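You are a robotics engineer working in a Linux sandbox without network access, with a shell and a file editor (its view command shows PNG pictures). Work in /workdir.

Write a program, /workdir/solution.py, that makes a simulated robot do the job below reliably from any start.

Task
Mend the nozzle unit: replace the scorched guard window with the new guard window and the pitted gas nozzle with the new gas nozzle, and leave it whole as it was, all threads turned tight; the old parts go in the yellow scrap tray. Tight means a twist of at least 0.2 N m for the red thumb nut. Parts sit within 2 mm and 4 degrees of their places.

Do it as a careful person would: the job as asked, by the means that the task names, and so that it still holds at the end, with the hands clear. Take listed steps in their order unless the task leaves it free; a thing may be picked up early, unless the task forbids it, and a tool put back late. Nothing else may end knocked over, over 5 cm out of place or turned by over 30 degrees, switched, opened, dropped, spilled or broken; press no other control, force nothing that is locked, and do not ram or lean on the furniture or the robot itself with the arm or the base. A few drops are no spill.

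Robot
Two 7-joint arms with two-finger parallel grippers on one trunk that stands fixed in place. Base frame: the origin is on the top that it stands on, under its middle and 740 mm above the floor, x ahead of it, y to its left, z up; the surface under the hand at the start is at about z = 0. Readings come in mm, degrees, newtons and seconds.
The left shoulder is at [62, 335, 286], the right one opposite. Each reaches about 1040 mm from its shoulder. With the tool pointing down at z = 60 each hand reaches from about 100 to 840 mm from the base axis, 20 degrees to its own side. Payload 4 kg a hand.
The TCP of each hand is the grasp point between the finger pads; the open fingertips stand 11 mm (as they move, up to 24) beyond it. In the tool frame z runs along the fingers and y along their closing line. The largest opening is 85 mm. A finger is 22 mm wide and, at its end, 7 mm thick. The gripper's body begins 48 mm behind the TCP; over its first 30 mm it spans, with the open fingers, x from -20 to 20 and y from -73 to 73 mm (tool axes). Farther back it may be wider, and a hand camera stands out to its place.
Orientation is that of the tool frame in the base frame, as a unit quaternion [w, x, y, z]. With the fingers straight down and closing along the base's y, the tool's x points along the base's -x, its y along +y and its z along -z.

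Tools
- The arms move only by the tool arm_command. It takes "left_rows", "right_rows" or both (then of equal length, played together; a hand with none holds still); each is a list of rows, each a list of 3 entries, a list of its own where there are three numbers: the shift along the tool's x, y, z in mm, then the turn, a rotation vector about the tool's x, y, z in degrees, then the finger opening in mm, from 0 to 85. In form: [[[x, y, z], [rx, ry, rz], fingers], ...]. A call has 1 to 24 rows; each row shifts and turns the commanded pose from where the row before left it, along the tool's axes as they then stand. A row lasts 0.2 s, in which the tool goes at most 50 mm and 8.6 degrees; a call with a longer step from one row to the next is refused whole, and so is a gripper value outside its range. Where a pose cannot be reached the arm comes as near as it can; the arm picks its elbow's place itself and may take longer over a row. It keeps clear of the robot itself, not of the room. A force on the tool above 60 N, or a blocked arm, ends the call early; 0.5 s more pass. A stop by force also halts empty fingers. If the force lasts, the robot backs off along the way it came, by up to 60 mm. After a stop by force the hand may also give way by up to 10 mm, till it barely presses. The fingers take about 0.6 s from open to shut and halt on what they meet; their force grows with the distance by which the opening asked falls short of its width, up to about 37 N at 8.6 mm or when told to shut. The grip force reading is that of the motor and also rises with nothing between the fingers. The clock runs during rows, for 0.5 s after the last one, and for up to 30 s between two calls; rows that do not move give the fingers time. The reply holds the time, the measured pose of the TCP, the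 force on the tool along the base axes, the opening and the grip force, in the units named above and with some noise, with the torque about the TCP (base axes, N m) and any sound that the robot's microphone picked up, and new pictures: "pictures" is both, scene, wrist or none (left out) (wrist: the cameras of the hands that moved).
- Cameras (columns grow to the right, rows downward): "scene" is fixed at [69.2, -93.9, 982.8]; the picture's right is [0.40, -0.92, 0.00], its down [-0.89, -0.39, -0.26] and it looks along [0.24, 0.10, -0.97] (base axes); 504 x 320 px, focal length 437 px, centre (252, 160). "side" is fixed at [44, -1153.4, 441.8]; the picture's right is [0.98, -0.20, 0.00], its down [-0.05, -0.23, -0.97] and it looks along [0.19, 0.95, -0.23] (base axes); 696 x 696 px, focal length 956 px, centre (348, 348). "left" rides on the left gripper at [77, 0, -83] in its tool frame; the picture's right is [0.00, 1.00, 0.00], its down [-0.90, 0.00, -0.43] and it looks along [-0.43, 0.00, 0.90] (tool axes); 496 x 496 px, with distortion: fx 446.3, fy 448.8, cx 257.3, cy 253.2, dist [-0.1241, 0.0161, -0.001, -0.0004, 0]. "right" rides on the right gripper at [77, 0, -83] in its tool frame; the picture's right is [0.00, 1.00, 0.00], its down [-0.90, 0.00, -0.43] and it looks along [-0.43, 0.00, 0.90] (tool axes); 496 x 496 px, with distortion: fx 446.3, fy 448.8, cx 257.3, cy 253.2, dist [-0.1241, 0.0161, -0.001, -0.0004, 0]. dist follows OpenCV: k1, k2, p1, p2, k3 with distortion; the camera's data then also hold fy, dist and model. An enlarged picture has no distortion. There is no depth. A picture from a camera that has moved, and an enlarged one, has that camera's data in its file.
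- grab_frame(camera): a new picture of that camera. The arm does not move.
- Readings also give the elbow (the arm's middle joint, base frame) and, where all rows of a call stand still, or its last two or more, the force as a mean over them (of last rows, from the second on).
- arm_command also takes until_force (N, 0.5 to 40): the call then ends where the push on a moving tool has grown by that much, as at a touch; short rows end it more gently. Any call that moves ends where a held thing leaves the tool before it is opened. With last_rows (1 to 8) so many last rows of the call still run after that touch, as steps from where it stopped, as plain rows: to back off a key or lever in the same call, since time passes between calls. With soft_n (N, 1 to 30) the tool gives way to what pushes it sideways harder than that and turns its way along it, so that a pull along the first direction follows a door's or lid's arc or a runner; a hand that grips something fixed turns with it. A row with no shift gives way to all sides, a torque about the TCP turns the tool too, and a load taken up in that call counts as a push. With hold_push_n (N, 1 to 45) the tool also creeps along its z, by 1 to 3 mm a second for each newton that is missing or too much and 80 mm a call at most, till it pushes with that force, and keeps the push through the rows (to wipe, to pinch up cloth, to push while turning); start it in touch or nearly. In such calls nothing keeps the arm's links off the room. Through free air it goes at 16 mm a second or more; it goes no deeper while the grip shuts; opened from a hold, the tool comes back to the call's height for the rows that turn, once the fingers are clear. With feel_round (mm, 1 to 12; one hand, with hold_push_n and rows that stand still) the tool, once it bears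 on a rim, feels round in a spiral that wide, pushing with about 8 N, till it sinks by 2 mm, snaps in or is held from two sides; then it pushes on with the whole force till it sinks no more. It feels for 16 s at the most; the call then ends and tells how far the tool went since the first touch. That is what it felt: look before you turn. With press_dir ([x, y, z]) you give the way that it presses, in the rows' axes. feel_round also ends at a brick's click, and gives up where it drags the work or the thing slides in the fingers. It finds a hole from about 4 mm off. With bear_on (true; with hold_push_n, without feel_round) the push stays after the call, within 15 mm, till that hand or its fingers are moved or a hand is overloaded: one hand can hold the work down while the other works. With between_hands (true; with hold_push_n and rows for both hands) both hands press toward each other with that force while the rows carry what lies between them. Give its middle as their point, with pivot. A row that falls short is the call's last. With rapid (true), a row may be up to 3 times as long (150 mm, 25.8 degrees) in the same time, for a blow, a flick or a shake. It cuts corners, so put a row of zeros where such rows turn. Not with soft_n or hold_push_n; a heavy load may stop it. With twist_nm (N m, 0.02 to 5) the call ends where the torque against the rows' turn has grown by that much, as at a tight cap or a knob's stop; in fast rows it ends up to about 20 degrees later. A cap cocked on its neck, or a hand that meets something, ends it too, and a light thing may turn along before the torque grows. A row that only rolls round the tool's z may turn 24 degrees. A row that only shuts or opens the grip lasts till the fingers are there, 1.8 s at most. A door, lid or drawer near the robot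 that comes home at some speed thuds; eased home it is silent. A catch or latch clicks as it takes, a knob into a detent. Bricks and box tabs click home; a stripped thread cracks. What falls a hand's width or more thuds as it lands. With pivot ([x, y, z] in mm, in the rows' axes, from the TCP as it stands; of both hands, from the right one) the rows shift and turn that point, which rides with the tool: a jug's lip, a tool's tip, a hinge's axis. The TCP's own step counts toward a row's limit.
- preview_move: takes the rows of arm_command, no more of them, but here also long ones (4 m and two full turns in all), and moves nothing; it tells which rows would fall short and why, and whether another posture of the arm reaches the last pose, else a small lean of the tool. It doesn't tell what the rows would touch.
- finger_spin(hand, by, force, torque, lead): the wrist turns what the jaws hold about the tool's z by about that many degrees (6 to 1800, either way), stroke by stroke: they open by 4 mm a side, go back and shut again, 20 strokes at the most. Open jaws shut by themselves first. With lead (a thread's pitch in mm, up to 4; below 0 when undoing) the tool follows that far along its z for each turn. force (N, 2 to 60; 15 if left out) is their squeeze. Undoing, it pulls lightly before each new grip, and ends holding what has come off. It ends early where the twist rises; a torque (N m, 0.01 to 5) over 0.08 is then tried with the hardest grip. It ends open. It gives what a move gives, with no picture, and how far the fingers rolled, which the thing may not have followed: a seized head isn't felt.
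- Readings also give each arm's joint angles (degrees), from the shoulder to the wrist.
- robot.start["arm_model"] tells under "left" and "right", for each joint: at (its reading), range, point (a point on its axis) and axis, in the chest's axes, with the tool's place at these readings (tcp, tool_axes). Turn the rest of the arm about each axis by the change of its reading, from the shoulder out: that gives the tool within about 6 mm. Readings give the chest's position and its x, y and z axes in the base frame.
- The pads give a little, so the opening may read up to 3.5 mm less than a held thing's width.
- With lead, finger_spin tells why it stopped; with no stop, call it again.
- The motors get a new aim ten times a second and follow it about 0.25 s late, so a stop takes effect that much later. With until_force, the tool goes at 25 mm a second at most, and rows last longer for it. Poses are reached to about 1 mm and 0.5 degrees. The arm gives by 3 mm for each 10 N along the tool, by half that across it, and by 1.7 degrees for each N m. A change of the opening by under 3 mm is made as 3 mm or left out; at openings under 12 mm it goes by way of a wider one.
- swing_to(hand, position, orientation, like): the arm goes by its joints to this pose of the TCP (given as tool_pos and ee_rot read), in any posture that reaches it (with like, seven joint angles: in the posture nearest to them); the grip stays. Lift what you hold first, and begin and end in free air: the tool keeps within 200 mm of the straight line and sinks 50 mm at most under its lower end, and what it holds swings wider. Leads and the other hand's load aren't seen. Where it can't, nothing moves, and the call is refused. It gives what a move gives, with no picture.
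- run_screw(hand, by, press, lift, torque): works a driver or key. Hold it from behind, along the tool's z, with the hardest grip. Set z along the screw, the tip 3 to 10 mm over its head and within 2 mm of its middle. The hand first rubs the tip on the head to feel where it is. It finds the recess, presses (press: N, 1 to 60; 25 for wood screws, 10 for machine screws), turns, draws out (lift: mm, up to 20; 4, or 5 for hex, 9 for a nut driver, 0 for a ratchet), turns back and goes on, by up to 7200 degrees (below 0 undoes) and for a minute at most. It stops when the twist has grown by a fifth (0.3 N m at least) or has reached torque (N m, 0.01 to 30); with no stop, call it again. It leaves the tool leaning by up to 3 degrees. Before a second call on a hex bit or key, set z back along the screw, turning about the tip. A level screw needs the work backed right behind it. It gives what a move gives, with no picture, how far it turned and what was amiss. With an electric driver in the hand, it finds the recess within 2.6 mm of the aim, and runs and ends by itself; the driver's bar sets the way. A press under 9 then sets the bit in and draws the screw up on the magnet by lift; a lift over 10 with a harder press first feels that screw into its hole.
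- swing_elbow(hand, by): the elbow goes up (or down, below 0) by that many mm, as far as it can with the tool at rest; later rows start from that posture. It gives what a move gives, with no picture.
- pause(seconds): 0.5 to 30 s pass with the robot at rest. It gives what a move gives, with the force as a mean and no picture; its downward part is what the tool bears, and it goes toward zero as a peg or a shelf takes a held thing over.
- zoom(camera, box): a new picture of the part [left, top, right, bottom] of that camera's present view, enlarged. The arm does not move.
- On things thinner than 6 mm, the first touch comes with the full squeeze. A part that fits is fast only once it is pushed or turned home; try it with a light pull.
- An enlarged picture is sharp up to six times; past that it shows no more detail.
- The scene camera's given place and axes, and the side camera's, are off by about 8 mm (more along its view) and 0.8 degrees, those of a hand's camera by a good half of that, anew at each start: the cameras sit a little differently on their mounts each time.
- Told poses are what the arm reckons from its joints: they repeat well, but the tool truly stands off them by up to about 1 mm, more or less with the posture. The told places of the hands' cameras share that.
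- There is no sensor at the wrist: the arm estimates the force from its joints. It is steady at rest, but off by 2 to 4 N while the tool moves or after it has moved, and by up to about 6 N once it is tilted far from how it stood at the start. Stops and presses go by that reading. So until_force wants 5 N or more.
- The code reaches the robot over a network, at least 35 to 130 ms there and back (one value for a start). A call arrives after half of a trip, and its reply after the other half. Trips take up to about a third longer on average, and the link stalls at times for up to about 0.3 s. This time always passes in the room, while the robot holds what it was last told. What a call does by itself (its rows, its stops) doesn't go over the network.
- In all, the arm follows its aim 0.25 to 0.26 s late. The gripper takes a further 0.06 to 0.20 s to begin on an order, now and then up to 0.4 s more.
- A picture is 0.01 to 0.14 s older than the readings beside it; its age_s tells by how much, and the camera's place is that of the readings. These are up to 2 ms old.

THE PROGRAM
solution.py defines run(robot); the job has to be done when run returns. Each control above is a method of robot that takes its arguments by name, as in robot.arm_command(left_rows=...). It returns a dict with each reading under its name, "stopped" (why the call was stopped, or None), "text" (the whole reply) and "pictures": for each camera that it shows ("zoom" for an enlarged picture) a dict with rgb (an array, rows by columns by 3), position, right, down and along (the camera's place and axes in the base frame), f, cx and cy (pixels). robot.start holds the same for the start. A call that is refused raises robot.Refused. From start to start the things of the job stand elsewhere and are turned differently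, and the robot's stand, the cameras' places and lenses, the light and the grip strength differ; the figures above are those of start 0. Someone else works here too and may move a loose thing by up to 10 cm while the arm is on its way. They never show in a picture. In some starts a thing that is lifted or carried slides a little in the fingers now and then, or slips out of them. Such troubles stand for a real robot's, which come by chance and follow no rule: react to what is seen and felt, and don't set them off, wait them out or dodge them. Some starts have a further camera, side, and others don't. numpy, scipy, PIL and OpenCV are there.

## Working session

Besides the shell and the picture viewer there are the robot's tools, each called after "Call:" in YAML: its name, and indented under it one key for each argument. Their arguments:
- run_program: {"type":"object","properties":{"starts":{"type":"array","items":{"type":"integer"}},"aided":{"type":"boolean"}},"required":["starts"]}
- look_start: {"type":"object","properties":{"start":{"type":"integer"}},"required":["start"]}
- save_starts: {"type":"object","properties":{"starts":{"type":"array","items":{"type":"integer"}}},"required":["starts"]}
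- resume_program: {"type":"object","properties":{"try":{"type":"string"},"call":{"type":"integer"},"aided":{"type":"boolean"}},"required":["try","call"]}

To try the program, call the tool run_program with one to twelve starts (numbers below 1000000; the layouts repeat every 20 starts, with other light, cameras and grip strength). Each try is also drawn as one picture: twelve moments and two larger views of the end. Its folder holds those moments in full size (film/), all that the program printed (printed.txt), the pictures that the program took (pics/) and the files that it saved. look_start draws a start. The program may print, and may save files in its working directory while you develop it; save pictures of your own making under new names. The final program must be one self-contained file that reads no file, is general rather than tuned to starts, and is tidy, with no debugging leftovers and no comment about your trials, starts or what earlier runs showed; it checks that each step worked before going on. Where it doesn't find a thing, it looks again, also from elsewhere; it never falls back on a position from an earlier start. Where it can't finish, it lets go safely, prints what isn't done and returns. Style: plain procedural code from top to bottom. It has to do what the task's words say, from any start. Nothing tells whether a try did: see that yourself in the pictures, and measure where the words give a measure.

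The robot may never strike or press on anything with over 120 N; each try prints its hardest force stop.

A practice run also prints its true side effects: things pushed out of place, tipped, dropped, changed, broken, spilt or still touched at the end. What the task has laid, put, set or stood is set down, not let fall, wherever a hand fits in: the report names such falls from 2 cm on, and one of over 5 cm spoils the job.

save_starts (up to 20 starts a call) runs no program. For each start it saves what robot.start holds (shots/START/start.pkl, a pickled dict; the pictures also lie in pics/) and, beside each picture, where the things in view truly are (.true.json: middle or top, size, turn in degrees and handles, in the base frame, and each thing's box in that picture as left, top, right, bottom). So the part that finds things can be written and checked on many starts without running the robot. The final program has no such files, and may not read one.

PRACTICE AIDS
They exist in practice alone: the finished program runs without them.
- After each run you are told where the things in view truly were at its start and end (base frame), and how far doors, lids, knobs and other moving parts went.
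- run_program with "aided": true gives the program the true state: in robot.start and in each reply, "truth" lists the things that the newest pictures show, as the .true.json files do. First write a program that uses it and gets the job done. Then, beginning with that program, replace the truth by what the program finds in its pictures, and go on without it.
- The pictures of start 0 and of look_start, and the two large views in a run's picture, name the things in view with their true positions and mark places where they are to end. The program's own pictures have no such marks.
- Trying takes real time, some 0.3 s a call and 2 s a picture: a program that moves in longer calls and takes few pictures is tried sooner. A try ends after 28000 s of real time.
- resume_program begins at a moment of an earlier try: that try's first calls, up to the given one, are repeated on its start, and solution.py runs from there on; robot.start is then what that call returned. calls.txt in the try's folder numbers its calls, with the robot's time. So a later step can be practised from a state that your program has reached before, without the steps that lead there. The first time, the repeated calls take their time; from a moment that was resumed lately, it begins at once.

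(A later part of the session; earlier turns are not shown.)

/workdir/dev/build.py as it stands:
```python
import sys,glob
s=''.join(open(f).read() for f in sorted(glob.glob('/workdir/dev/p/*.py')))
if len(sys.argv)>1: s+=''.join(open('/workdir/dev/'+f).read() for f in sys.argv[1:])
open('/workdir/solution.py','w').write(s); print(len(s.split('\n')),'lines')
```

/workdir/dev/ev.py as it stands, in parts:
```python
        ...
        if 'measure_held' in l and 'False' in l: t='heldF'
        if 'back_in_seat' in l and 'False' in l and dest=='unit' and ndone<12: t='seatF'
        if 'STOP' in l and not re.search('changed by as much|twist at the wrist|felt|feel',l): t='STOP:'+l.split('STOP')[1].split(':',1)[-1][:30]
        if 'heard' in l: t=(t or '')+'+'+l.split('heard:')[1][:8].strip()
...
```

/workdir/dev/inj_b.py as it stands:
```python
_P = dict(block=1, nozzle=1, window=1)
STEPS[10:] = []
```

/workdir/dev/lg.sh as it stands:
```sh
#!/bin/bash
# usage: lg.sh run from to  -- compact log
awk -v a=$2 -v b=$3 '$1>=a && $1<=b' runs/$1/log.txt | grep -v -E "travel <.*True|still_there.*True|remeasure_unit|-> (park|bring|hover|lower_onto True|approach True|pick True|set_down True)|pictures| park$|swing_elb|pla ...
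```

Call:
run_program:
  starts: [517,518,519,520,521,522,523,524,603,607,616,602]
  aided: true

```text
start 517: the program ran to its end; ended at 817 s after 428 calls; force stops 0; side effects: none; picture: runs/028_start517/film.png
truly, at the start (base frame, mm): new guard window middle [334.0, 212.0, 7.0], turned -83.0 degrees; cross jet block middle [335.0, -20.0, 79.0], turned -90.0 degrees; new gas nozzle middle [243.0, -40.0, 24.0], turned 138.0 degrees; nozzle retainer middle [335.0, -20.0, 95.0], turned -90.0 degrees; red thumb nut middle [335.0, 32.0, 106.0], turned -90.0 degrees; red thumb nut middle [335.0, -72.0, 106.0], turned -90.0 degrees; pitted gas nozzle middle [335.0, -20.0, 110.0], turned -90.0 degrees; yellow scrap tray top [222.0, -286.0, 4.0], turned -71.0 degrees; nozzle unit leaflet middle [565.0, -78.0, 133.0], turned -85.0 degrees; yellow scrap tray middle [222.0, -286.0, 15.0], turned -71.0 degrees
truly, at the end (base frame, mm): new guard window middle [335.0, -20.0, 69.0], turned -84.0 degrees; cross jet block middle [335.0, -20.0, 79.0], turned -90.0 degrees; new gas nozzle middle [335.0, -20.0, 110.0], turned 158.0 degrees; nozzle retainer middle [335.0, -19.0, 95.0], turned -90.0 degrees; red thumb nut middle [335.0, 32.0, 106.0], turned -36.0 degrees; red thumb nut middle [335.0, -72.0, 106.0], turned -39.0 degrees; scorched guard window middle [232.0, -317.0, 11.0], turned -91.0 degrees; pitted gas nozzle middle [207.0, -252.0, 28.0], turned -101.0 degrees; yellow scrap tray top [222.0, -286.0, 4.0], turned -71.0 degrees
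t=817 calls=428 cpu=51

start 518: the program ran to its end; ended at 761 s after 415 calls; force stops 0; side effects: none; picture: runs/028_start518/film.png
truly, at the start (base frame, mm): new guard window middle [457.0, 127.0, 7.0], turned -74.0 degrees; cross jet block middle [335.0, -20.0, 79.0], turned -90.0 degrees; new gas nozzle middle [308.0, 253.0, 24.0], turned 2.0 degrees; nozzle retainer middle [335.0, -20.0, 95.0], turned -90.0 degrees; red thumb nut middle [335.0, 32.0, 106.0], turned -90.0 degrees; red thumb nut middle [335.0, -72.0, 106.0], turned -90.0 degrees; pitted gas nozzle middle [335.0, -20.0, 110.0], turned -90.0 degrees; yellow scrap tray top [308.0, -188.0, 4.0], turned 88.0 degrees; nozzle unit leaflet middle [552.0, -143.0, 133.0], turned -84.0 degrees; yellow scrap tray middle [308.0, -188.0, 15.0], turned 88.0 degrees
truly, at the end (base frame, mm): new guard window middle [335.0, -20.0, 69.0], turned -68.0 degrees; cross jet block middle [335.0, -20.0, 79.0], turned -90.0 degrees; new gas nozzle middle [335.0, -20.0, 110.0], turned 7.0 degrees; nozzle retainer middle [335.0, -20.0, 95.0], turned -90.0 degrees; red thumb nut middle [335.0, 32.0, 106.0], turned -44.0 degrees; red thumb nut middle [335.0, -72.0, 106.0], turned 62.0 degrees; scorched guard window middle [307.0, -220.0, 11.0], turned -72.0 degrees; pitted gas nozzle middle [308.0, -158.0, 28.0], turned -82.0 degrees; yellow scrap tray top [308.0, -188.0, 4.0], turned 88.0 degrees
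t=761 calls=415 cpu=50

start 519: the program ran to its end; ended at 854 s after 449 calls; force stops 0; side effects: none; picture: runs/028_start519/film.png
truly, at the start (base frame, mm): new guard window middle [166.0, -6.0, 7.0], turned -96.0 degrees; cross jet block middle [285.0, -20.0, 79.0], turned -90.0 degrees; new gas nozzle middle [358.0, 70.0, 24.0], turned 73.0 degrees; nozzle retainer middle [285.0, -20.0, 95.0], turned -90.0 degrees; red thumb nut middle [285.0, 32.0, 106.0], turned -90.0 degrees; red thumb nut middle [285.0, -72.0, 106.0], turned -90.0 degrees; pitted gas nozzle middle [285.0, -20.0, 110.0], turned -90.0 degrees; yellow scrap tray top [217.0, -331.0, 4.0], turned -119.0 degrees; nozzle unit leaflet middle [551.0, 12.0, 133.0], turned -81.0 degrees; yellow scrap tray middle [217.0, -331.0, 15.0], turned -119.0 degrees
truly, at the end (base frame, mm): new guard window middle [285.0, -20.0, 69.0], turned -106.0 degrees; cross jet block middle [285.0, -20.0, 79.0], turned -90.0 degrees; new gas nozzle middle [285.0, -20.0, 110.0], turned 76.0 degrees; nozzle retainer middle [285.0, -20.0, 95.0], turned -90.0 degrees; red thumb nut middle [285.0, 32.0, 106.0], turned 58.0 degrees; red thumb nut middle [285.0, -72.0, 106.0], turned -12.0 degrees; scorched guard window middle [201.0, -361.0, 11.0], turned -89.0 degrees; pitted gas nozzle middle [237.0, -304.0, 28.0], turned -178.0 degrees; yellow scrap tray top [217.0, -331.0, 4.0], turned -119.0 degrees
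[268] the new nozzle slid in the fingers and is gripped anew
t=854 calls=449 cpu=52

start 520: the program ran to its end; ended at 902 s after 458 calls; force stops 0; side effects: none; picture: runs/028_start520/film.png
truly, at the start (base frame, mm): new guard window middle [378.0, 48.0, 7.0], turned -26.0 degrees; cross jet block middle [285.0, -20.0, 79.0], turned -90.0 degrees; new gas nozzle middle [287.0, 184.0, 24.0], turned -98.0 degrees; nozzle retainer middle [285.0, -20.0, 95.0], turned -90.0 degrees; red thumb nut middle [285.0, 32.0, 106.0], turned -90.0 degrees; red thumb nut middle [285.0, -72.0, 106.0], turned -90.0 degrees; pitted gas nozzle middle [285.0, -20.0, 110.0], turned -90.0 degrees; yellow scrap tray top [267.0, -229.0, 4.0], turned -108.0 degrees; nozzle unit leaflet middle [548.0, -19.0, 133.0], turned -82.0 degrees; yellow scrap tray middle [267.0, -229.0, 15.0], turned -108.0 degrees
truly, at the end (base frame, mm): new guard window middle [285.0, -20.0, 69.0], turned -17.0 degrees; cross jet block middle [285.0, -20.0, 79.0], turned -90.0 degrees; new gas nozzle middle [285.0, -20.0, 110.0], turned -99.0 degrees; nozzle retainer middle [285.0, -20.0, 95.0], turned -90.0 degrees; red thumb nut middle [285.0, 32.0, 106.0], turned 80.0 degrees; red thumb nut middle [285.0, -72.0, 106.0], turned -17.0 degrees; scorched guard window middle [257.0, -260.0, 11.0], turned -98.0 degrees; pitted gas nozzle middle [272.0, -195.0, 28.0], turned -129.0 degrees; yellow scrap tray top [267.0, -229.0, 4.0], turned -108.0 degrees
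[294] the retainer slipped out of the fingers
t=902 calls=458 cpu=78

start 521: the program ran to its end; ended at 813 s after 413 calls; force stops 0; side effects: none; picture: runs/028_start521/film.png
truly, at the start (base frame, mm): new guard window middle [420.0, 124.0, 7.0], turned -139.0 degrees; cross jet block middle [335.0, 30.0, 79.0], turned -90.0 degrees; new gas nozzle middle [306.0, 146.0, 24.0], turned 169.0 degrees; nozzle retainer middle [335.0, 30.0, 95.0], turned -90.0 degrees; red thumb nut middle [335.0, 82.0, 106.0], turned -90.0 degrees; red thumb nut middle [335.0, -22.0, 106.0], turned -90.0 degrees; pitted gas nozzle middle [335.0, 30.0, 110.0], turned -90.0 degrees; yellow scrap tray top [372.0, -204.0, 4.0], turned -110.0 degrees; nozzle unit leaflet middle [597.0, -28.0, 133.0], turned -91.0 degrees; yellow scrap tray middle [372.0, -204.0, 15.0], turned -110.0 degrees
truly, at the end (base frame, mm): new guard window middle [335.0, 30.0, 69.0], turned -139.0 degrees; cross jet block middle [335.0, 30.0, 79.0], turned -90.0 degrees; new gas nozzle middle [335.0, 31.0, 110.0], turned 169.0 degrees; nozzle retainer middle [335.0, 30.0, 95.0], turned -90.0 degrees; red thumb nut middle [335.0, 82.0, 106.0], turned -35.0 degrees; red thumb nut middle [335.0, -22.0, 106.0], turned 74.0 degrees; scorched guard window middle [362.0, -231.0, 11.0], turned -80.0 degrees; pitted gas nozzle middle [382.0, -175.0, 28.0], turned -140.0 degrees; yellow scrap tray top [372.0, -204.0, 4.0], turned -110.0 degrees
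t=813 calls=413 cpu=49

start 522: the program ran to its end; ended at 905 s after 456 calls; force stops 0; side effects: none; picture: runs/028_start522/film.png
truly, at the start (base frame, mm): new guard window middle [153.0, 266.0, 7.0], turned -1.0 degrees; cross jet block middle [235.0, -70.0, 79.0], turned -90.0 degrees; new gas nozzle middle [302.0, 103.0, 24.0], turned -161.0 degrees; nozzle retainer middle [235.0, -70.0, 95.0], turned -90.0 degrees; red thumb nut middle [235.0, -18.0, 106.0], turned -90.0 degrees; red thumb nut middle [235.0, -122.0, 106.0], turned -90.0 degrees; pitted gas nozzle middle [235.0, -70.0, 110.0], turned -90.0 degrees; yellow scrap tray top [258.0, -288.0, 4.0], turned -101.0 degrees; nozzle unit leaflet middle [481.0, -92.0, 133.0], turned -93.0 degrees; yellow scrap tray middle [258.0, -288.0, 15.0], turned -101.0 degrees
truly, at the end (base frame, mm): new guard window middle [235.0, -70.0, 69.0], turned 99.0 degrees; cross jet block middle [235.0, -70.0, 79.0], turned -90.0 degrees; new gas nozzle middle [235.0, -70.0, 110.0], turned -161.0 degrees; nozzle retainer middle [235.0, -70.0, 95.0], turned -90.0 degrees; red thumb nut middle [235.0, -18.0, 106.0], turned 53.0 degrees; red thumb nut middle [235.0, -122.0, 106.0], turned 11.0 degrees; scorched guard window middle [251.0, -321.0, 11.0], turned -132.0 degrees; pitted gas nozzle middle [265.0, -257.0, 28.0], turned -71.0 degrees; yellow scrap tray top [258.0, -288.0, 4.0], turned -101.0 degrees
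t=905 calls=456 cpu=59

start 523: the program ran to its end; ended at 862 s after 462 calls; force stops 0; side effects: none; picture: runs/028_start523/film.png
truly, at the start (base frame, mm): new guard window middle [586.0, 18.0, 7.0], turned -5.0 degrees; cross jet block middle [470.0, -15.0, 79.0], turned 0.0 degrees; new gas nozzle middle [514.0, 63.0, 24.0], turned 122.0 degrees; nozzle retainer middle [470.0, -15.0, 95.0], turned 0.0 degrees; red thumb nut middle [418.0, -15.0, 106.0], turned 0.0 degrees; red thumb nut middle [522.0, -15.0, 106.0], turned 0.0 degrees; pitted gas nozzle middle [470.0, -15.0, 110.0], turned 0.0 degrees; yellow scrap tray top [736.0, -84.0, 4.0], turned -15.0 degrees; nozzle unit leaflet middle [527.0, 208.0, 133.0], turned 2.0 degrees
truly, at the end (base frame, mm): new guard window middle [470.0, -16.0, 69.0], turned -5.0 degrees; cross jet block middle [470.0, -15.0, 79.0], turned 0.0 degrees; new gas nozzle middle [470.0, -15.0, 110.0], turned 102.0 degrees; nozzle retainer middle [470.0, -15.0, 95.0], turned 0.0 degrees; red thumb nut middle [418.0, -15.0, 106.0], turned -173.0 degrees; red thumb nut middle [522.0, -15.0, 106.0], turned 33.0 degrees; scorched guard window middle [767.0, -92.0, 11.0], turned 5.0 degrees; pitted gas nozzle middle [706.0, -74.0, 28.0], turned 16.0 degrees; yellow scrap tray top [736.0, -84.0, 4.0], turned -15.0 degrees; bracket leaflet middle [470.0, 591.0, 133.0], turned 180.0 degrees
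[148] the retainer slipped out of the fingers
t=862 calls=462 cpu=73

start 524: the program ran to its end; ended at 779 s after 416 calls; force stops 0; side effects: none; picture: runs/028_start524/film.png
truly, at the start (base frame, mm): new guard window middle [345.0, 113.0, 7.0], turned -11.0 degrees; cross jet block middle [335.0, -20.0, 79.0], turned -90.0 degrees; new gas nozzle middle [150.0, 144.0, 24.0], turned 16.0 degrees; nozzle retainer middle [335.0, -20.0, 95.0], turned -90.0 degrees; red thumb nut middle [335.0, 32.0, 106.0], turned -90.0 degrees; red thumb nut middle [335.0, -72.0, 106.0], turned -90.0 degrees; pitted gas nozzle middle [335.0, -20.0, 110.0], turned -90.0 degrees; yellow scrap tray top [298.0, -289.0, 4.0], turned -83.0 degrees; nozzle unit leaflet middle [610.0, -67.0, 133.0], turned -98.0 degrees; yellow scrap tray middle [298.0, -289.0, 15.0], turned -83.0 degrees
truly, at the end (base frame, mm): new guard window middle [335.0, -20.0, 69.0], turned -7.0 degrees; cross jet block middle [335.0, -20.0, 79.0], turned -90.0 degrees; new gas nozzle middle [335.0, -19.0, 110.0], turned 15.0 degrees; nozzle retainer middle [335.0, -19.0, 95.0], turned -90.0 degrees; red thumb nut middle [335.0, 32.0, 106.0], turned 100.0 degrees; red thumb nut middle [335.0, -72.0, 106.0], turned -24.0 degrees; scorched guard window middle [303.0, -321.0, 11.0], turned -103.0 degrees; pitted gas nozzle middle [286.0, -255.0, 28.0], turned -94.0 degrees; yellow scrap tray top [298.0, -289.0, 4.0], turned -83.0 degrees
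t=779 calls=416 cpu=50

start 603: the program ran to its end; ended at 867 s after 431 calls; force stops 0; side effects: none; picture: runs/028_start603/film.png
truly, at the start (base frame, mm): new guard window middle [586.0, 18.0, 7.0], turned -5.0 degrees; cross jet block middle [470.0, -15.0, 79.0], turned 0.0 degrees; new gas nozzle middle [514.0, 63.0, 24.0], turned 122.0 degrees; nozzle retainer middle [470.0, -15.0, 95.0], turned 0.0 degrees; red thumb nut middle [418.0, -15.0, 106.0], turned 0.0 degrees; red thumb nut middle [522.0, -15.0, 106.0], turned 0.0 degrees; pitted gas nozzle middle [470.0, -15.0, 110.0], turned 0.0 degrees; yellow scrap tray top [736.0, -84.0, 4.0], turned -15.0 degrees; nozzle unit leaflet middle [527.0, 208.0, 133.0], turned 2.0 degrees
truly, at the end (base frame, mm): new guard window middle [470.0, -15.0, 69.0], turned -6.0 degrees; cross jet block middle [470.0, -15.0, 79.0], turned 0.0 degrees; new gas nozzle middle [470.0, -15.0, 110.0], turned 101.0 degrees; nozzle retainer middle [470.0, -15.0, 95.0], turned 0.0 degrees; red thumb nut middle [418.0, -15.0, 106.0], turned 178.0 degrees; red thumb nut middle [522.0, -15.0, 106.0], turned 30.0 degrees; scorched guard window middle [767.0, -91.0, 11.0], turned 5.0 degrees; pitted gas nozzle middle [706.0, -73.0, 28.0], turned 7.0 degrees; yellow scrap tray top [736.0, -84.0, 4.0], turned -15.0 degrees; bracket leaflet middle [470.0, 591.0, 133.0], turned 180.0 degrees
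t=867 calls=431 cpu=64

start 607: the program ran to its end; ended at 845 s after 426 calls; force stops 0; side effects: none; picture: runs/028_start607/film.png
truly, at the start (base frame, mm): new guard window middle [191.0, -124.0, 7.0], turned 13.0 degrees; cross jet block middle [185.0, 30.0, 79.0], turned -90.0 degrees; new gas nozzle middle [177.0, 260.0, 24.0], turned -86.0 degrees; nozzle retainer middle [185.0, 30.0, 95.0], turned -90.0 degrees; red thumb nut middle [185.0, 82.0, 106.0], turned -90.0 degrees; red thumb nut middle [185.0, -22.0, 106.0], turned -90.0 degrees; pitted gas nozzle middle [185.0, 30.0, 110.0], turned -90.0 degrees; yellow scrap tray top [252.0, -277.0, 4.0], turned -57.0 degrees; nozzle unit leaflet middle [396.0, 117.0, 133.0], turned -75.0 degrees; yellow scrap tray middle [252.0, -277.0, 15.0], turned -57.0 degrees
truly, at the end (base frame, mm): new guard window middle [185.0, 30.0, 69.0], turned 13.0 degrees; cross jet block middle [185.0, 30.0, 79.0], turned -90.0 degrees; new gas nozzle middle [185.0, 30.0, 110.0], turned -56.0 degrees; nozzle retainer middle [185.0, 30.0, 95.0], turned -90.0 degrees; red thumb nut middle [185.0, 82.0, 106.0], turned 73.0 degrees; red thumb nut middle [185.0, -22.0, 106.0], turned 10.0 degrees; scorched guard window middle [270.0, -305.0, 11.0], turned -68.0 degrees; pitted gas nozzle middle [230.0, -249.0, 28.0], turned -88.0 degrees; yellow scrap tray top [252.0, -277.0, 4.0], turned -57.0 degrees
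t=845 calls=426 cpu=49

start 616: the program ran to its end; ended at 933 s after 437 calls; force stops 0; side effects: none; picture: runs/028_start616/film.png
truly, at the start (base frame, mm): new guard window middle [120.0, -1.0, 7.0], turned -2.0 degrees; cross jet block middle [235.0, -120.0, 79.0], turned -90.0 degrees; new gas nozzle middle [130.0, 112.0, 24.0], turned 63.0 degrees; nozzle retainer middle [235.0, -120.0, 95.0], turned -90.0 degrees; red thumb nut middle [235.0, -68.0, 106.0], turned -90.0 degrees; red thumb nut middle [235.0, -172.0, 106.0], turned -90.0 degrees; pitted gas nozzle middle [235.0, -120.0, 110.0], turned -90.0 degrees; yellow scrap tray top [215.0, -416.0, 4.0], turned -76.0 degrees; nozzle unit leaflet middle [430.0, -103.0, 133.0], turned -86.0 degrees; bracket leaflet middle [841.0, -120.0, 133.0], turned 90.0 degrees; yellow scrap tray middle [215.0, -416.0, 15.0], turned -76.0 degrees
truly, at the end (base frame, mm): new guard window middle [235.0, -120.0, 69.0], turned 79.0 degrees; cross jet block middle [235.0, -120.0, 79.0], turned -90.0 degrees; new gas nozzle middle [235.0, -120.0, 110.0], turned 64.0 degrees; nozzle retainer middle [235.0, -120.0, 95.0], turned -90.0 degrees; red thumb nut middle [235.0, -68.0, 106.0], turned 72.0 degrees; red thumb nut middle [235.0, -172.0, 106.0], turned -24.0 degrees; scorched guard window middle [223.0, -450.0, 11.0], turned 124.0 degrees; pitted gas nozzle middle [220.0, -380.0, 28.0], turned -115.0 degrees; yellow scrap tray top [215.0, -416.0, 4.0], turned -76.0 degrees
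t=933 calls=437 cpu=52

start 602: the program ran to its end; ended at 863 s after 441 calls; force stops 0; side effects: none; picture: runs/028_start602/film.png
truly, at the start (base frame, mm): new guard window middle [153.0, 266.0, 7.0], turned -1.0 degrees; cross jet block middle [235.0, -70.0, 79.0], turned -90.0 degrees; new gas nozzle middle [302.0, 103.0, 24.0], turned -161.0 degrees; nozzle retainer middle [235.0, -70.0, 95.0], turned -90.0 degrees; red thumb nut middle [235.0, -18.0, 106.0], turned -90.0 degrees; red thumb nut middle [235.0, -122.0, 106.0], turned -90.0 degrees; pitted gas nozzle middle [235.0, -70.0, 110.0], turned -90.0 degrees; yellow scrap tray top [258.0, -288.0, 4.0], turned -101.0 degrees; nozzle unit leaflet middle [481.0, -92.0, 133.0], turned -93.0 degrees; yellow scrap tray middle [258.0, -288.0, 15.0], turned -101.0 degrees
truly, at the end (base frame, mm): new guard window middle [235.0, -69.0, 69.0], turned 98.0 degrees; cross jet block middle [235.0, -70.0, 79.0], turned -90.0 degrees; new gas nozzle middle [235.0, -70.0, 110.0], turned -161.0 degrees; nozzle retainer middle [235.0, -70.0, 95.0], turned -90.0 degrees; red thumb nut middle [235.0, -18.0, 106.0], turned 24.0 degrees; red thumb nut middle [235.0, -122.0, 106.0], turned -8.0 degrees; scorched guard window middle [252.0, -320.0, 11.0], turned -91.0 degrees; pitted gas nozzle middle [258.0, -254.0, 28.0], turned -72.0 degrees; yellow scrap tray top [258.0, -288.0, 4.0], turned -101.0 degrees
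t=863 calls=441 cpu=54
```

```bash
cd /workdir; sed -i "s/if 'back_in_seat' in l and 'False' in l and dest=='unit' and ndone<12: t='seatF'/if 'back_in_seat' in l and 'False' in l and dest=='unit' and ndone<12 and name==''.join(x[:3] for x in w[4:w.index('->')]): t='seatF'/; s/t='STOP:'+l.split('STOP')\[1\].split(':',1)\[-1\]\[:30\]/t=None if 'left the tool' in l else 'STOP:'+l.split('STOP')[1].split(':',1)[-1][:30]/" dev/ev.py; python3 dev/ev.py 028 400
```

```text
start517 el 446 spin 0T,47T | 221:newwin:approF
start518 el 451 spin 2T,2T | 
start519 el 445 spin 300-,31T,1T | 268:newnoz:"the new nozzle slid" 272:newnoz:seatF 375:firnut:seatF 375:firnut:find
start520 el 453 spin 241T,1T | 222:newwin:approF 294:ret:"the retainer slipped out" 296:ret:find 299:ret:seatF
start521 el 479 spin 2T,242T | 
start522 el 416 spin 227T,60T | 186:oldnoz:set_dF 241:newwin:approF 283:newnoz:approF
start523 el 427 spin 1T,1T | 148:ret:+thud 148:ret:"the retainer slipped out" 150:ret:find
start524 el 468 spin 22T,72T | 401:secnut:seatF 401:secnut:find
start602 el 436 spin 2T,36T | 226:newwin:approF 272:newnoz:approF
start603 el 425 spin 2T,220T | 
start607 el 437 spin 238T,190T | 
start616 el 459 spin 212T,220T | 
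```

```bash
cd /workdir; dev/lg.sh 028_start519 373 379 190; echo; dev/lg.sh 028_start524 399 405 190; echo; dev/lg.sh 028_start522 184 194 150 | grep -v "^[0-9]* \* " | head -24
```

```text
373 * R 1 <285.5 -71.9 127.5|-126.3 0.1> o 38.5 F [0.2 0.9 0. ] Tz 0.12 j7 -118 el 11,-37,584 
374 * R 3 <285.0 -72.6 192.0|-126.8 0.2> o 38.5 F [-0.5 1.3 0.4] Tz -0.04 j7 -125 el -10,-70,609 
375 measure shot first nut -> (<284.6 -73.1 100.0|90.2 0.1 -0.1>,1.48) ERR [-0.5 -1.1 2. ] yaw 0.0 tilt 0 raw 0.88 
375 back_in_seat shot first nut -> False 
375 find first nut
375 look_over (284.58,-73.22,0) 240
377 * R 11 <310.6 -117.8 240.3|-59.7 -0.2> o 38.5 F [ 0.4 1.1 -0.4] Tz -0.03 j7 -74 el 37,-193,683 
378 -> look_over shot 
378 measure shot first nut -> (<284.7 -73.2 98.7|90.2 0.2 0.6>,1.51) ERR [-0.3 -1.2 0.7] yaw 0.0 tilt 0 raw 0.91 
378 back_in_seat shot first nut -> True 
378 -> find None 
378 -> screw_on True 
378 bring second nut unit
378 pick second nut unit 0
378 approach second nut right <0.0 0.0 27.0|-60.0 0.0>
379 * R 1 <310.6 -117.7 240.2|-59.8 -0.2> o 38.5 F [ 0.3 1.1 -0.4] Tz -0.03 j7 -74 el 37,-193,683 

399 * R 1 <334.9 31.9 125.4|-109.8 -0.2> o 38.5 F [0.2 1.1 0.5] Tz 0.02 j7 -131 el 94,-65,611 
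400 * R 3 <334.9 31.6 192.3|-109.8 -0.1> o 38.5 F [-0.6 1. -1.5] Tz -0.07 j7 -136 el 81,-96,635 
401 measure shot second nut -> (<335.2 32.9 96.2|89.6 -0.6 -1.1>,1.42) ERR [ 0. 0.8 -1.8] yaw 0.0 tilt 0 raw 0.82 
401 back_in_seat shot second nut -> False 
401 find second nut
401 look_over (335.35,32.87,0) 240
403 * R 11 <372.1 -3.1 239.6|-45.0 0.6> o 38.5 F [-0.6 1.9 -0.4] Tz 0.06 j7 -76 el 126,-160,665 
404 -> look_over shot 
404 measure shot second nut -> (<335.2 32.7 97.4|89.6 -0.8 -0.8>,1.52) ERR [ 0.1 0.6 -0.6] yaw 0.0 tilt 0 raw 0.92 
404 back_in_seat shot second nut -> True 
404 -> find None 
404 -> screw_on True 
404 find tray
404 look_over (299.37,-288.48,0) 240

186 measure shot old nozzle -> (<249.8 -242.9 99.9|158.7 -0.3 0.1>,1.43) ERR [-0.1 0. -0.1] yaw 0.0 tilt 1 raw 0.83 
186 measure shot old nozzle -> (<249.7 -243.0 99.9|158.7 -0.3 0.1>,1.43) ERR [-0.1 0. -0.1] yaw 0.0 tilt 1 raw 0.83 
186 measure shot old nozzle -> (<249.8 -242.9 99.7|158.7 -0.3 0.3>,1.44) ERR [-0.1 0.2 -0.3] yaw 0.0 tilt 1 raw 0.84 
186 measure shot old nozzle -> (None,0) raw 0.40 
186 measure shot old nozzle -> (None,0) raw 0.44 
186 measure shot old nozzle -> (None,0) raw 0.38 
186 measure shot old nozzle -> (None,0) raw 0.41 
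186 measure shot old nozzle -> (None,0) raw 0.31 
186 measure shot old nozzle -> (None,0) raw 0.32 
186 measure_held shot -> True <-0.3 0.5 31.7|90.0 0.4> 
186 measure shot tray -> (<243.4 -285.4 -0.0|78.3 -0.0 0.0>,1.15) ERR [-14.6 2.6 -0. ] yaw -0.7 tilt 0 raw 0.55 
186 measure shot tray -> (<257.3 -288.3 0.0|78.2 -0.0 -0.0>,1.46) ERR [-0.7 -0.3 0. ] yaw -0.8 tilt 0 raw 0.86 
186 measure shot tray -> (None,0) raw 0.43 
186 measure shot tray -> (<250.9 -318.9 -0.0|78.4 0.0 0.0>,1.13) ERR [ -7.1 -30.9 -0. ] yaw -0.6 tilt 0 raw 0.53 
186 measure shot tray -> (None,0) raw 0.23 
186 measure shot tray -> (None,0) raw 0.27 
186 measure shot tray -> (None,0) raw 0.10 
186 spot shot tray -> True <257.3 -288.3 0.0|78.2 -0.0 -0.0>ERR [-0.7 -0.3 0. ] yaw -0.8 tilt 0 
186 still_there shot tray -> False 
186 -> set_down False 
186 set_down old nozzle tray
186 hover old nozzle tray
189 measure shot old nozzle -> (<264.4 -257.0 100.0|158.2 -0.0 0.0>,1.40) ERR [-0.6 -0. -0. ] yaw 0.0 tilt 1 raw 0.80 
189 measure shot old nozzle -> (<264.4 -257.0 100.0|158.2 -0.0 0.1>,1.41) ERR [-0.6 -0. -0. ] yaw 0.0 tilt 1 raw 0.81 
```

```bash
cd /workdir; python3 dev/build.py dbg.py inj.py inj_b.py
```

```text
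1610 lines
```

Call:
run_program:
  starts: [301,302,303,305,307,309,314,316]
  aided: true

```text
start 301: the program ran to its end; ended at 1712 s after 886 calls; force stops 0; side effects: none; picture: runs/029_start301/film.png
truly, at the start (base frame, mm): new guard window middle [420.0, 125.0, 7.0], turned -139.0 degrees; cross jet block middle [335.0, 30.0, 79.0], turned -90.0 degrees; new gas nozzle middle [306.0, 146.0, 24.0], turned 169.0 degrees; nozzle retainer middle [335.0, 30.0, 95.0], turned -90.0 degrees; red thumb nut middle [335.0, 82.0, 106.0], turned -90.0 degrees; red thumb nut middle [335.0, -22.0, 106.0], turned -90.0 degrees; pitted gas nozzle middle [335.0, 30.0, 110.0], turned -90.0 degrees; yellow scrap tray top [372.0, -204.0, 4.0], turned -110.0 degrees; yellow scrap tray middle [372.0, -204.0, 15.0], turned -110.0 degrees; nozzle unit leaflet middle [597.0, -28.0, 133.0], turned -91.0 degrees
truly, at the end (base frame, mm): new guard window middle [335.0, 31.0, 69.0], turned -53.0 degrees; cross jet block middle [335.0, 30.0, 79.0], turned -90.0 degrees; new gas nozzle middle [311.0, 92.0, 22.0], turned 179.0 degrees; nozzle retainer middle [210.0, -95.0, 3.0], turned -30.0 degrees; red thumb nut middle [176.0, 137.0, 8.0], turned 43.0 degrees; red thumb nut middle [211.0, 30.0, 8.0], turned 34.0 degrees; scorched guard window middle [383.0, -176.0, 11.0], turned -28.0 degrees; pitted gas nozzle middle [363.0, -229.0, 17.0], turned -83.0 degrees; yellow scrap tray top [372.0, -204.0, 4.0], turned -110.0 degrees
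[167] the old nozzle slipped out of the fingers
[226] the block slipped out of the fingers
[285] the old window slipped out of the fingers
[348] the new window slipped out of the fingers
[414] the block slipped out of the fingers
[453] the block slipped out of the fingers
[479] the block can't be gripped where it lies and is dragged clear
[514] the block can't be gripped where it lies and is dragged clear
[579] the new nozzle slipped out of the fingers
[602] the new nozzle can't be gripped where it lies and is dragged clear
[635] the new nozzle can't be gripped where it lies and is dragged clear
[663] the new nozzle can't be gripped where it lies and is dragged clear
[696] the new nozzle can't be gripped where it lies and is dragged clear
[731] the new nozzle can't be gripped where it lies and is dragged clear
[759] the new nozzle can't be gripped where it lies and is dragged clear
[790] the new nozzle can't be gripped where it lies and is dragged clear
[825] the new nozzle can't be gripped where it lies and is dragged clear
[853] the new nozzle can't be gripped where it lies and is dragged clear
[881] stopped: the new nozzle could not be put where it belongs
[881] not done: new nozzle to unit, retainer to unit
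t=1712 calls=886 cpu=532

start 302: the program ran to its end; ended at 1233 s after 679 calls; force stops 0; side effects: none; picture: runs/029_start302/film.png
truly, at the start (base frame, mm): new guard window middle [153.0, 266.0, 7.0], turned -1.0 degrees; cross jet block middle [235.0, -70.0, 79.0], turned -90.0 degrees; new gas nozzle middle [302.0, 103.0, 24.0], turned -161.0 degrees; nozzle retainer middle [235.0, -70.0, 95.0], turned -90.0 degrees; red thumb nut middle [235.0, -18.0, 106.0], turned -90.0 degrees; red thumb nut middle [235.0, -122.0, 106.0], turned -90.0 degrees; pitted gas nozzle middle [235.0, -70.0, 110.0], turned -90.0 degrees; yellow scrap tray top [258.0, -288.0, 4.0], turned -101.0 degrees; nozzle unit leaflet middle [481.0, -92.0, 133.0], turned -93.0 degrees; yellow scrap tray middle [258.0, -288.0, 15.0], turned -101.0 degrees
truly, at the end (base frame, mm): new guard window middle [235.0, -70.0, 69.0], turned 129.0 degrees; cross jet block middle [235.0, -70.0, 79.0], turned -90.0 degrees; new gas nozzle middle [235.0, -70.0, 110.0], turned -171.0 degrees; nozzle retainer middle [235.0, -70.0, 95.0], turned -90.0 degrees; red thumb nut middle [135.0, -170.0, 8.0], turned 9.0 degrees; red thumb nut middle [186.0, 80.0, 8.0], turned 49.0 degrees; scorched guard window middle [251.0, -322.0, 11.0], turned 104.0 degrees; pitted gas nozzle middle [265.0, -258.0, 28.0], turned -133.0 degrees; yellow scrap tray top [258.0, -290.0, 4.0], turned -101.0 degrees
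[130] the second nut slipped out of the fingers
[160] the second nut slipped out of the fingers
[271] the old nozzle slipped out of the fingers
[328] the block slipped out of the fingers
[354] the block can't be gripped where it lies and is dragged clear
[419] the old window slipped out of the fingers
[486] the new window slipped out of the fingers
[548] the block slipped out of the fingers
[608] the new nozzle slipped out of the fingers
[674] stopped: end of test
[674] not done: the last look into the tray
t=1233 calls=679 cpu=257

start 303: the program ran to its end; ended at 959 s after 508 calls; force stops 0; side effects: none; picture: runs/029_start303/film.png
truly, at the start (base frame, mm): new guard window middle [586.0, 18.0, 7.0], turned -5.0 degrees; cross jet block middle [470.0, -15.0, 79.0], turned 0.0 degrees; new gas nozzle middle [514.0, 63.0, 24.0], turned 122.0 degrees; nozzle retainer middle [470.0, -15.0, 95.0], turned 0.0 degrees; red thumb nut middle [418.0, -15.0, 106.0], turned 0.0 degrees; red thumb nut middle [522.0, -15.0, 106.0], turned 0.0 degrees; pitted gas nozzle middle [470.0, -15.0, 110.0], turned 0.0 degrees; yellow scrap tray top [736.0, -84.0, 4.0], turned -15.0 degrees; nozzle unit leaflet middle [527.0, 208.0, 133.0], turned 2.0 degrees
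truly, at the end (base frame, mm): new guard window middle [470.0, -15.0, 69.0], turned -79.0 degrees; cross jet block middle [470.0, -15.0, 79.0], turned 0.0 degrees; new gas nozzle middle [470.0, -15.0, 110.0], turned 144.0 degrees; nozzle retainer middle [470.0, -15.0, 95.0], turned 0.0 degrees; red thumb nut middle [321.0, -41.0, 8.0], turned 128.0 degrees; red thumb nut middle [470.0, -141.0, 8.0], turned 16.0 degrees; scorched guard window middle [767.0, -92.0, 11.0], turned 163.0 degrees; pitted gas nozzle middle [706.0, -78.0, 28.0], turned 52.0 degrees; yellow scrap tray top [736.0, -84.0, 4.0], turned -15.0 degrees; bracket leaflet middle [470.0, 591.0, 133.0], turned 180.0 degrees
[167] the old nozzle slipped out of the fingers
[221] the block slipped out of the fingers
[277] the old window slipped out of the fingers
[337] the new window slipped out of the fingers
[394] the block slipped out of the fingers
[447] the new nozzle slipped out of the fingers
[502] stopped: end of test
[502] not done: the last look into the tray
t=958 calls=508 cpu=228

start 305: the program ran to its end; ended at 1219 s after 642 calls; force stops 0; side effects: none; picture: runs/029_start305/film.png
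truly, at the start (base frame, mm): new guard window middle [335.0, 150.0, 7.0], turned 33.0 degrees; cross jet block middle [285.0, 30.0, 79.0], turned -90.0 degrees; new gas nozzle middle [291.0, 226.0, 24.0], turned -91.0 degrees; nozzle retainer middle [285.0, 30.0, 95.0], turned -90.0 degrees; red thumb nut middle [285.0, 82.0, 106.0], turned -90.0 degrees; red thumb nut middle [285.0, -22.0, 106.0], turned -90.0 degrees; scorched guard window middle [285.0, 30.0, 69.0], turned -90.0 degrees; pitted gas nozzle middle [285.0, 30.0, 110.0], turned -90.0 degrees; yellow scrap tray top [157.0, -138.0, 4.0], turned -96.0 degrees; nozzle unit leaflet middle [541.0, 145.0, 133.0], turned -92.0 degrees; yellow scrap tray middle [157.0, -138.0, 15.0], turned -96.0 degrees
truly, at the end (base frame, mm): new guard window middle [285.0, 30.0, 69.0], turned 104.0 degrees; cross jet block middle [285.0, 30.0, 79.0], turned -90.0 degrees; new gas nozzle middle [285.0, 30.0, 110.0], turned -115.0 degrees; nozzle retainer middle [285.0, 30.0, 95.0], turned -90.0 degrees; red thumb nut middle [210.0, 155.0, 8.0], turned 37.0 degrees; red thumb nut middle [161.0, 55.0, 8.0], turned 46.0 degrees; scorched guard window middle [141.0, -104.0, 11.0], turned -137.0 degrees; pitted gas nozzle middle [162.0, -186.0, 17.0], turned 41.0 degrees; yellow scrap tray top [137.0, -132.0, 4.0], turned -93.0 degrees
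[171] the old nozzle slipped out of the fingers
[245] the block slipped out of the fingers
[304] the old window slipped out of the fingers
[333] the old window can't be gripped where it lies and is dragged clear
[402] the new window slipped out of the fingers
[464] the block slipped out of the fingers
[499] the block can't be gripped where it lies and is dragged clear
[575] the new nozzle slipped out of the fingers
[637] stopped: end of test
[637] not done: the last look into the tray
t=1218 calls=642 cpu=354

start 307: the program ran to its end; ended at 1283 s after 717 calls; force stops 0; side effects: none; picture: runs/029_start307/film.png
truly, at the start (base frame, mm): new guard window middle [191.0, -124.0, 7.0], turned 13.0 degrees; cross jet block middle [185.0, 30.0, 79.0], turned -90.0 degrees; new gas nozzle middle [177.0, 260.0, 24.0], turned -86.0 degrees; nozzle retainer middle [185.0, 30.0, 95.0], turned -90.0 degrees; red thumb nut middle [185.0, 82.0, 106.0], turned -90.0 degrees; red thumb nut middle [185.0, -22.0, 106.0], turned -90.0 degrees; pitted gas nozzle middle [185.0, 30.0, 110.0], turned -90.0 degrees; yellow scrap tray top [252.0, -277.0, 4.0], turned -57.0 degrees; nozzle unit leaflet middle [396.0, 117.0, 133.0], turned -75.0 degrees; yellow scrap tray middle [252.0, -277.0, 15.0], turned -57.0 degrees
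truly, at the end (base frame, mm): new guard window middle [185.0, 30.0, 69.0], turned -94.0 degrees; cross jet block middle [185.0, 30.0, 79.0], turned -90.0 degrees; new gas nozzle middle [185.0, 30.0, 110.0], turned -29.0 degrees; nozzle retainer middle [185.0, 30.0, 95.0], turned -90.0 degrees; red thumb nut middle [285.0, -96.0, 8.0], turned -33.0 degrees; red thumb nut middle [109.0, 179.0, 8.0], turned 32.0 degrees; scorched guard window middle [269.0, -306.0, 11.0], turned -75.0 degrees; pitted gas nozzle middle [236.0, -252.0, 28.0], turned -43.0 degrees; yellow scrap tray top [252.0, -277.0, 4.0], turned -57.0 degrees
[174] the old nozzle slipped out of the fingers
[242] the old nozzle can't be gripped where it lies and is dragged clear
[310] the block slid in the fingers and is gripped anew
[329] the block slipped out of the fingers
[388] the old window slipped out of the fingers
[450] the new window slipped out of the fingers
[512] the block slipped out of the fingers
[551] the block slipped out of the fingers
[616] the new nozzle slipped out of the fingers
[671] the retainer slipped out of the fingers
[711] stopped: end of test
[711] not done: the last look into the tray
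t=1283 calls=717 cpu=296

start 309: the program ran to its end; ended at 1070 s after 548 calls; force stops 0; side effects: none; picture: runs/029_start309/film.png
truly, at the start (base frame, mm): new guard window middle [386.0, 108.0, 7.0], turned 110.0 degrees; cross jet block middle [285.0, 130.0, 79.0], turned -90.0 degrees; new gas nozzle middle [207.0, 133.0, 24.0], turned 128.0 degrees; nozzle retainer middle [285.0, 130.0, 95.0], turned -90.0 degrees; red thumb nut middle [285.0, 182.0, 106.0], turned -90.0 degrees; red thumb nut middle [285.0, 78.0, 106.0], turned -90.0 degrees; pitted gas nozzle middle [285.0, 130.0, 110.0], turned -90.0 degrees; yellow scrap tray top [219.0, -173.0, 4.0], turned -89.0 degrees; nozzle unit leaflet middle [550.0, 196.0, 133.0], turned -91.0 degrees; yellow scrap tray middle [219.0, -173.0, 15.0], turned -89.0 degrees
truly, at the end (base frame, mm): new guard window middle [286.0, 130.0, 69.0], turned 53.0 degrees; cross jet block middle [285.0, 130.0, 79.0], turned -90.0 degrees; new gas nozzle middle [285.0, 130.0, 110.0], turned 92.0 degrees; nozzle retainer middle [285.0, 130.0, 95.0], turned -90.0 degrees; red thumb nut middle [360.0, -46.0, 8.0], turned -4.0 degrees; red thumb nut middle [285.0, 280.0, 8.0], turned -4.0 degrees; scorched guard window middle [219.0, -142.0, 11.0], turned 83.0 degrees; pitted gas nozzle middle [220.0, -205.0, 28.0], turned -114.0 degrees; yellow scrap tray top [219.0, -173.0, 4.0], turned -89.0 degrees
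[171] the old nozzle slipped out of the fingers
[235] the block slipped out of the fingers
[295] the old window slipped out of the fingers
[357] the new window slipped out of the fingers
[419] the block slipped out of the fingers
[482] the new nozzle slipped out of the fingers
[543] stopped: end of test
[543] not done: the last look into the tray
t=1070 calls=548 cpu=260

start 314: the program ran to its end; ended at 1045 s after 551 calls; force stops 0; side effects: none; picture: runs/029_start314/film.png
truly, at the start (base frame, mm): new guard window middle [263.0, 293.0, 7.0], turned -178.0 degrees; cross jet block middle [285.0, -20.0, 79.0], turned -90.0 degrees; new gas nozzle middle [161.0, -17.0, 24.0], turned -37.0 degrees; nozzle retainer middle [285.0, -20.0, 95.0], turned -90.0 degrees; red thumb nut middle [285.0, 32.0, 106.0], turned -90.0 degrees; red thumb nut middle [285.0, -72.0, 106.0], turned -90.0 degrees; pitted gas nozzle middle [285.0, -20.0, 110.0], turned -90.0 degrees; yellow scrap tray top [421.0, -304.0, 4.0], turned -127.0 degrees; nozzle unit leaflet middle [489.0, 86.0, 133.0], turned -72.0 degrees; yellow scrap tray middle [421.0, -304.0, 15.0], turned -127.0 degrees
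truly, at the end (base frame, mm): new guard window middle [285.0, -20.0, 69.0], turned -180.0 degrees; cross jet block middle [285.0, -20.0, 79.0], turned -90.0 degrees; new gas nozzle middle [285.0, -20.0, 110.0], turned 0.0 degrees; nozzle retainer middle [285.0, -20.0, 95.0], turned -90.0 degrees; red thumb nut middle [285.0, 180.0, 8.0], turned 22.0 degrees; red thumb nut middle [253.0, 141.0, 8.0], turned -160.0 degrees; scorched guard window middle [402.0, -328.0, 11.0], turned -24.0 degrees; pitted gas nozzle middle [440.0, -278.0, 28.0], turned -24.0 degrees; yellow scrap tray top [421.0, -304.0, 4.0], turned -127.0 degrees
[176] the old nozzle slipped out of the fingers
[233] the block slipped out of the fingers
[296] the old window slipped out of the fingers
[359] the new window slipped out of the fingers
[421] the block slipped out of the fingers
[480] the new nozzle slipped out of the fingers
[546] stopped: end of test
[546] not done: the last look into the tray
t=1044 calls=551 cpu=238

start 316: the program ran to its end; ended at 1392 s after 705 calls; force stops 0; side effects: none; picture: runs/029_start316/film.png
truly, at the start (base frame, mm): new guard window middle [120.0, -1.0, 7.0], turned -2.0 degrees; cross jet block middle [235.0, -120.0, 79.0], turned -90.0 degrees; new gas nozzle middle [130.0, 112.0, 24.0], turned 63.0 degrees; nozzle retainer middle [235.0, -120.0, 95.0], turned -90.0 degrees; red thumb nut middle [235.0, -68.0, 106.0], turned -90.0 degrees; red thumb nut middle [235.0, -172.0, 106.0], turned -90.0 degrees; pitted gas nozzle middle [235.0, -120.0, 110.0], turned -90.0 degrees; yellow scrap tray top [215.0, -416.0, 4.0], turned -76.0 degrees; nozzle unit leaflet middle [430.0, -103.0, 133.0], turned -86.0 degrees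; yellow scrap tray middle [215.0, -416.0, 15.0], turned -76.0 degrees
truly, at the end (base frame, mm): new guard window middle [235.0, -120.0, 69.0], turned 70.0 degrees; cross jet block middle [235.0, -120.0, 79.0], turned -90.0 degrees; new gas nozzle middle [235.0, -120.0, 110.0], turned 67.0 degrees; nozzle retainer middle [235.0, -120.0, 95.0], turned -90.0 degrees; red thumb nut middle [292.0, 132.0, 8.0], turned 40.0 degrees; red thumb nut middle [265.0, 160.0, 8.0], turned 104.0 degrees; scorched guard window middle [209.0, -389.0, 11.0], turned 159.0 degrees; pitted gas nozzle middle [223.0, -449.0, 28.0], turned 134.0 degrees; yellow scrap tray top [215.0, -418.0, 4.0], turned -76.0 degrees
[175] the old nozzle slipped out of the fingers
[238] the block slipped out of the fingers
[363] the old window slipped out of the fingers
[433] the new window slipped out of the fingers
[504] the block slipped out of the fingers
[566] the new nozzle slipped out of the fingers
[646] the new nozzle slid in the fingers and is gripped anew
[700] stopped: end of test
[700] not done: the last look into the tray
t=1392 calls=705 cpu=331
```

```bash
cd /workdir; cat dev/v1.py; dev/lg.sh 029_start301 579 665 175 | grep -v -E "^[0-9]+ (measure shot|look_over|-> look_over|back_in_seat|spot shot (first|second|old|tray|retainer))" | grep -v -E "^[0-9]+ \* [LR] [0-9]+ <[^>]* (2[34][0-9]|3[0-9][0-9])\.[0-9]\|" | head -60
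```

```text
exec(open('/workdir/dev/off.py').read())
ims=[]
for a in sys.argv[1:]:
    run,n=a.split(':'); s=[s for s in load_shots(run) if s['n']<=int(n)][-1]; ims.append(restore(s)['rgb'])
save(ims,min(len(ims),4))
579 * L 1 <332.8 53.0 152.0|-100.1 -0.1> o 0.0 F [ 1.1 0.3 -0.6] Tz -0.10 j7 15 el 317,325,619 
579 PRINT the new nozzle slipped out of the fingers
580 * L 3 <332.8 53.0 152.0|-100.1 -0.1> o 0.0 F [ 1.1 0.3 -0.6] Tz -0.08 j7 15 el 317,325,619 
581 * L 1 <332.8 53.0 151.9|-100.1 -0.1> o 44.5 F [ 1. 0.4 -0.6] Tz -0.09 j7 15 el 317,325,619 
581 find new nozzle
584 spot shot new nozzle -> True <304.9 76.9 17.8|171.7 -0.0 101.3>ERR [-2.7 8.2 -8.9] yaw 0.0 tilt 75 
584 -> find None 
602 pick new nozzle unit 0
602 drag_clear new nozzle
602 PRINT the new nozzle cant be gripped where it lies and is dragged clear
606 * L swing_to 0 {like: [-72, 13, 0, 75, 0, 92, 70]} <189.9 729.9 379.9|2.1 0.1> o 44.5 F [ 0.6 0.3 -1.4] Tz -0.14 j7 70 el 89,434,693 
609 * R 24 <364.0 -10.4 149.2|126.5 32.1> o 0.0 F [ 1.3 -0.2 1.7] Tz -0.21 j7 30 el 267,-133,594 
610 * R 6 <224.9 82.6 93.8|150.2 38.1> o 0.0 F [1.6 0.8 2.3] Tz -0.11 j7 22 el 181,-23,547 
611 * R 16 {uf: 7} <291.5 100.1 64.1|149.9 37.7> o 0.0 F [ 0. 2. -0.6] Tz -0.08 j7 27 el 218,-19,521 TOUCH16
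612 * R 18 {hold_push_n: 10} <258.6 64.7 25.3|149.2 38.5 178.9> o 0.0 F [ 7.8 4.4 14.4] Tz -0.22 j7 16 el 204,-5,511 
613 * R 2 <255.8 61.9 79.0|149.9 37.9> o 0.0 F [1.9 2.4 0.8] Tz -0.49 j7 21 el 201,-33,548 
614 * R 1 <255.7 61.9 78.7|149.9 37.9> o 44.5 F [1.9 2.5 0.9] Tz -0.50 j7 21 el 201,-33,548 
614 find new nozzle
617 spot shot new nozzle -> True <333.8 86.3 23.9|88.4 0.0 -101.3>ERR [-0.7 -5.1 -2.9] yaw 0.0 tilt 75 
617 -> find None 
635 -> drag_clear True 
635 -> pick False 
635 pick new nozzle unit 1
635 drag_clear new nozzle
635 PRINT the new nozzle cant be gripped where it lies and is dragged clear
638 * R 11 <354.5 143.8 97.2|160.3 49.9> o 0.0 F [1.8 1.7 1.3] Tz -0.26 j7 37 el 210,-1,500 
639 * R 16 {uf: 7} <323.3 112.7 78.6|160.0 50.4> o 0.0 F [2.5 1.7 1.4] Tz -0.43 j7 28 el 199,2,504 TOUCH12
640 * R 18 {hold_push_n: 10} <410.0 147.5 45.0|160.0 50.4> o 0.0 F [0.8 2.2 2.6] Tz -0.41 j7 38 el 235,10,462 
641 * R 2 <410.4 147.2 104.7|160.0 50.2> o 0.0 F [2.6 0.9 1.8] Tz -0.37 j7 43 el 229,-11,502 
642 * R 1 <410.5 147.3 104.7|160.0 50.2> o 44.5 F [2.1 0.9 1.6] Tz -0.35 j7 43 el 229,-11,502 
642 find new nozzle
645 spot shot new nozzle -> True <343.0 91.2 17.8|73.8 0.0 -101.3>ERR [ 9.4 5.7 -8.9] yaw 0.0 tilt 75 
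645 -> find None 
663 -> drag_clear True 
663 -> pick False 
663 pick new nozzle unit 2
663 drag_clear new nozzle
663 PRINT the new nozzle cant be gripped where it lies and is dragged clear
```

```bash
cd /workdir; python3 dev/v1.py 029_start301:584 029_start301:617 029_start301:645 029_start301:880; grep "spot shot new nozzle" runs/029_start301/log.txt | awk '{$2="";print}' | cut -c1-150 | tail -12
```

```text
617  spot shot new nozzle -> True <333.8 86.3 23.9|88.4 0.0 -101.3>ERR [-0.7 -5.1 -2.9] yaw 0.0 tilt 75 cpu 4.1
645  spot shot new nozzle -> True <343.0 91.2 17.8|73.8 0.0 -101.3>ERR [ 9.4 5.7 -8.9] yaw 0.0 tilt 75 cpu 3.5
675  spot shot new nozzle -> True <324.1 58.7 23.8|2.9 -0.0 -101.3>ERR [12. -9.8 -2.9] yaw 0.0 tilt 75 cpu 2.6
696  spot shot new nozzle -> True <289.7 91.7 17.8|-59.9 -0.0 -101.3>ERR [-1. 11.5 -8.9] yaw 0.0 tilt 75 cpu 4.7
710  spot shot new nozzle -> True <329.4 64.7 23.9|15.0 -0.0 -101.3>ERR [12.3 -4.6 -2.9] yaw 0.0 tilt 75 cpu 3.3
731  spot shot new nozzle -> True <321.1 68.4 23.9|5.3 -0.0 -101.3>ERR [ 7.9 -0.1 -2.9] yaw 0.0 tilt 75 cpu 4.8
741  spot shot new nozzle -> True <339.0 86.2 23.9|70.2 0.0 -101.3>ERR [ 5.9 2.2 -2.9] yaw 0.0 tilt 75 cpu 4.4
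772  spot shot new nozzle -> True <314.2 66.1 23.8|2.9 -0.0 -101.3>ERR [ 2.1 -2.4 -2.9] yaw 0.0 tilt 75 cpu 2.5
804  spot shot new nozzle -> True <324.5 65.8 17.8|18.6 0.0 -101.3>ERR [ 6. -3.9 -8.9] yaw 0.0 tilt 75 cpu 5.5
825  spot shot new nozzle -> True <321.6 69.1 23.9|7.0 -0.0 -101.3>ERR [ 7.8 0.5 -2.9] yaw 0.0 tilt 75 cpu 5.1
835  spot shot new nozzle -> True <323.7 63.8 17.8|17.6 0.0 -101.3>ERR [ 5.5 -5.8 -8.9] yaw 0.0 tilt 75 cpu 5.3
863  spot shot new nozzle -> True <348.8 86.1 23.9|-73.0 0.0 101.3>ERR [ 15.3 -12.8 -2.9] yaw 0.0 tilt 75 cpu 3.8
```

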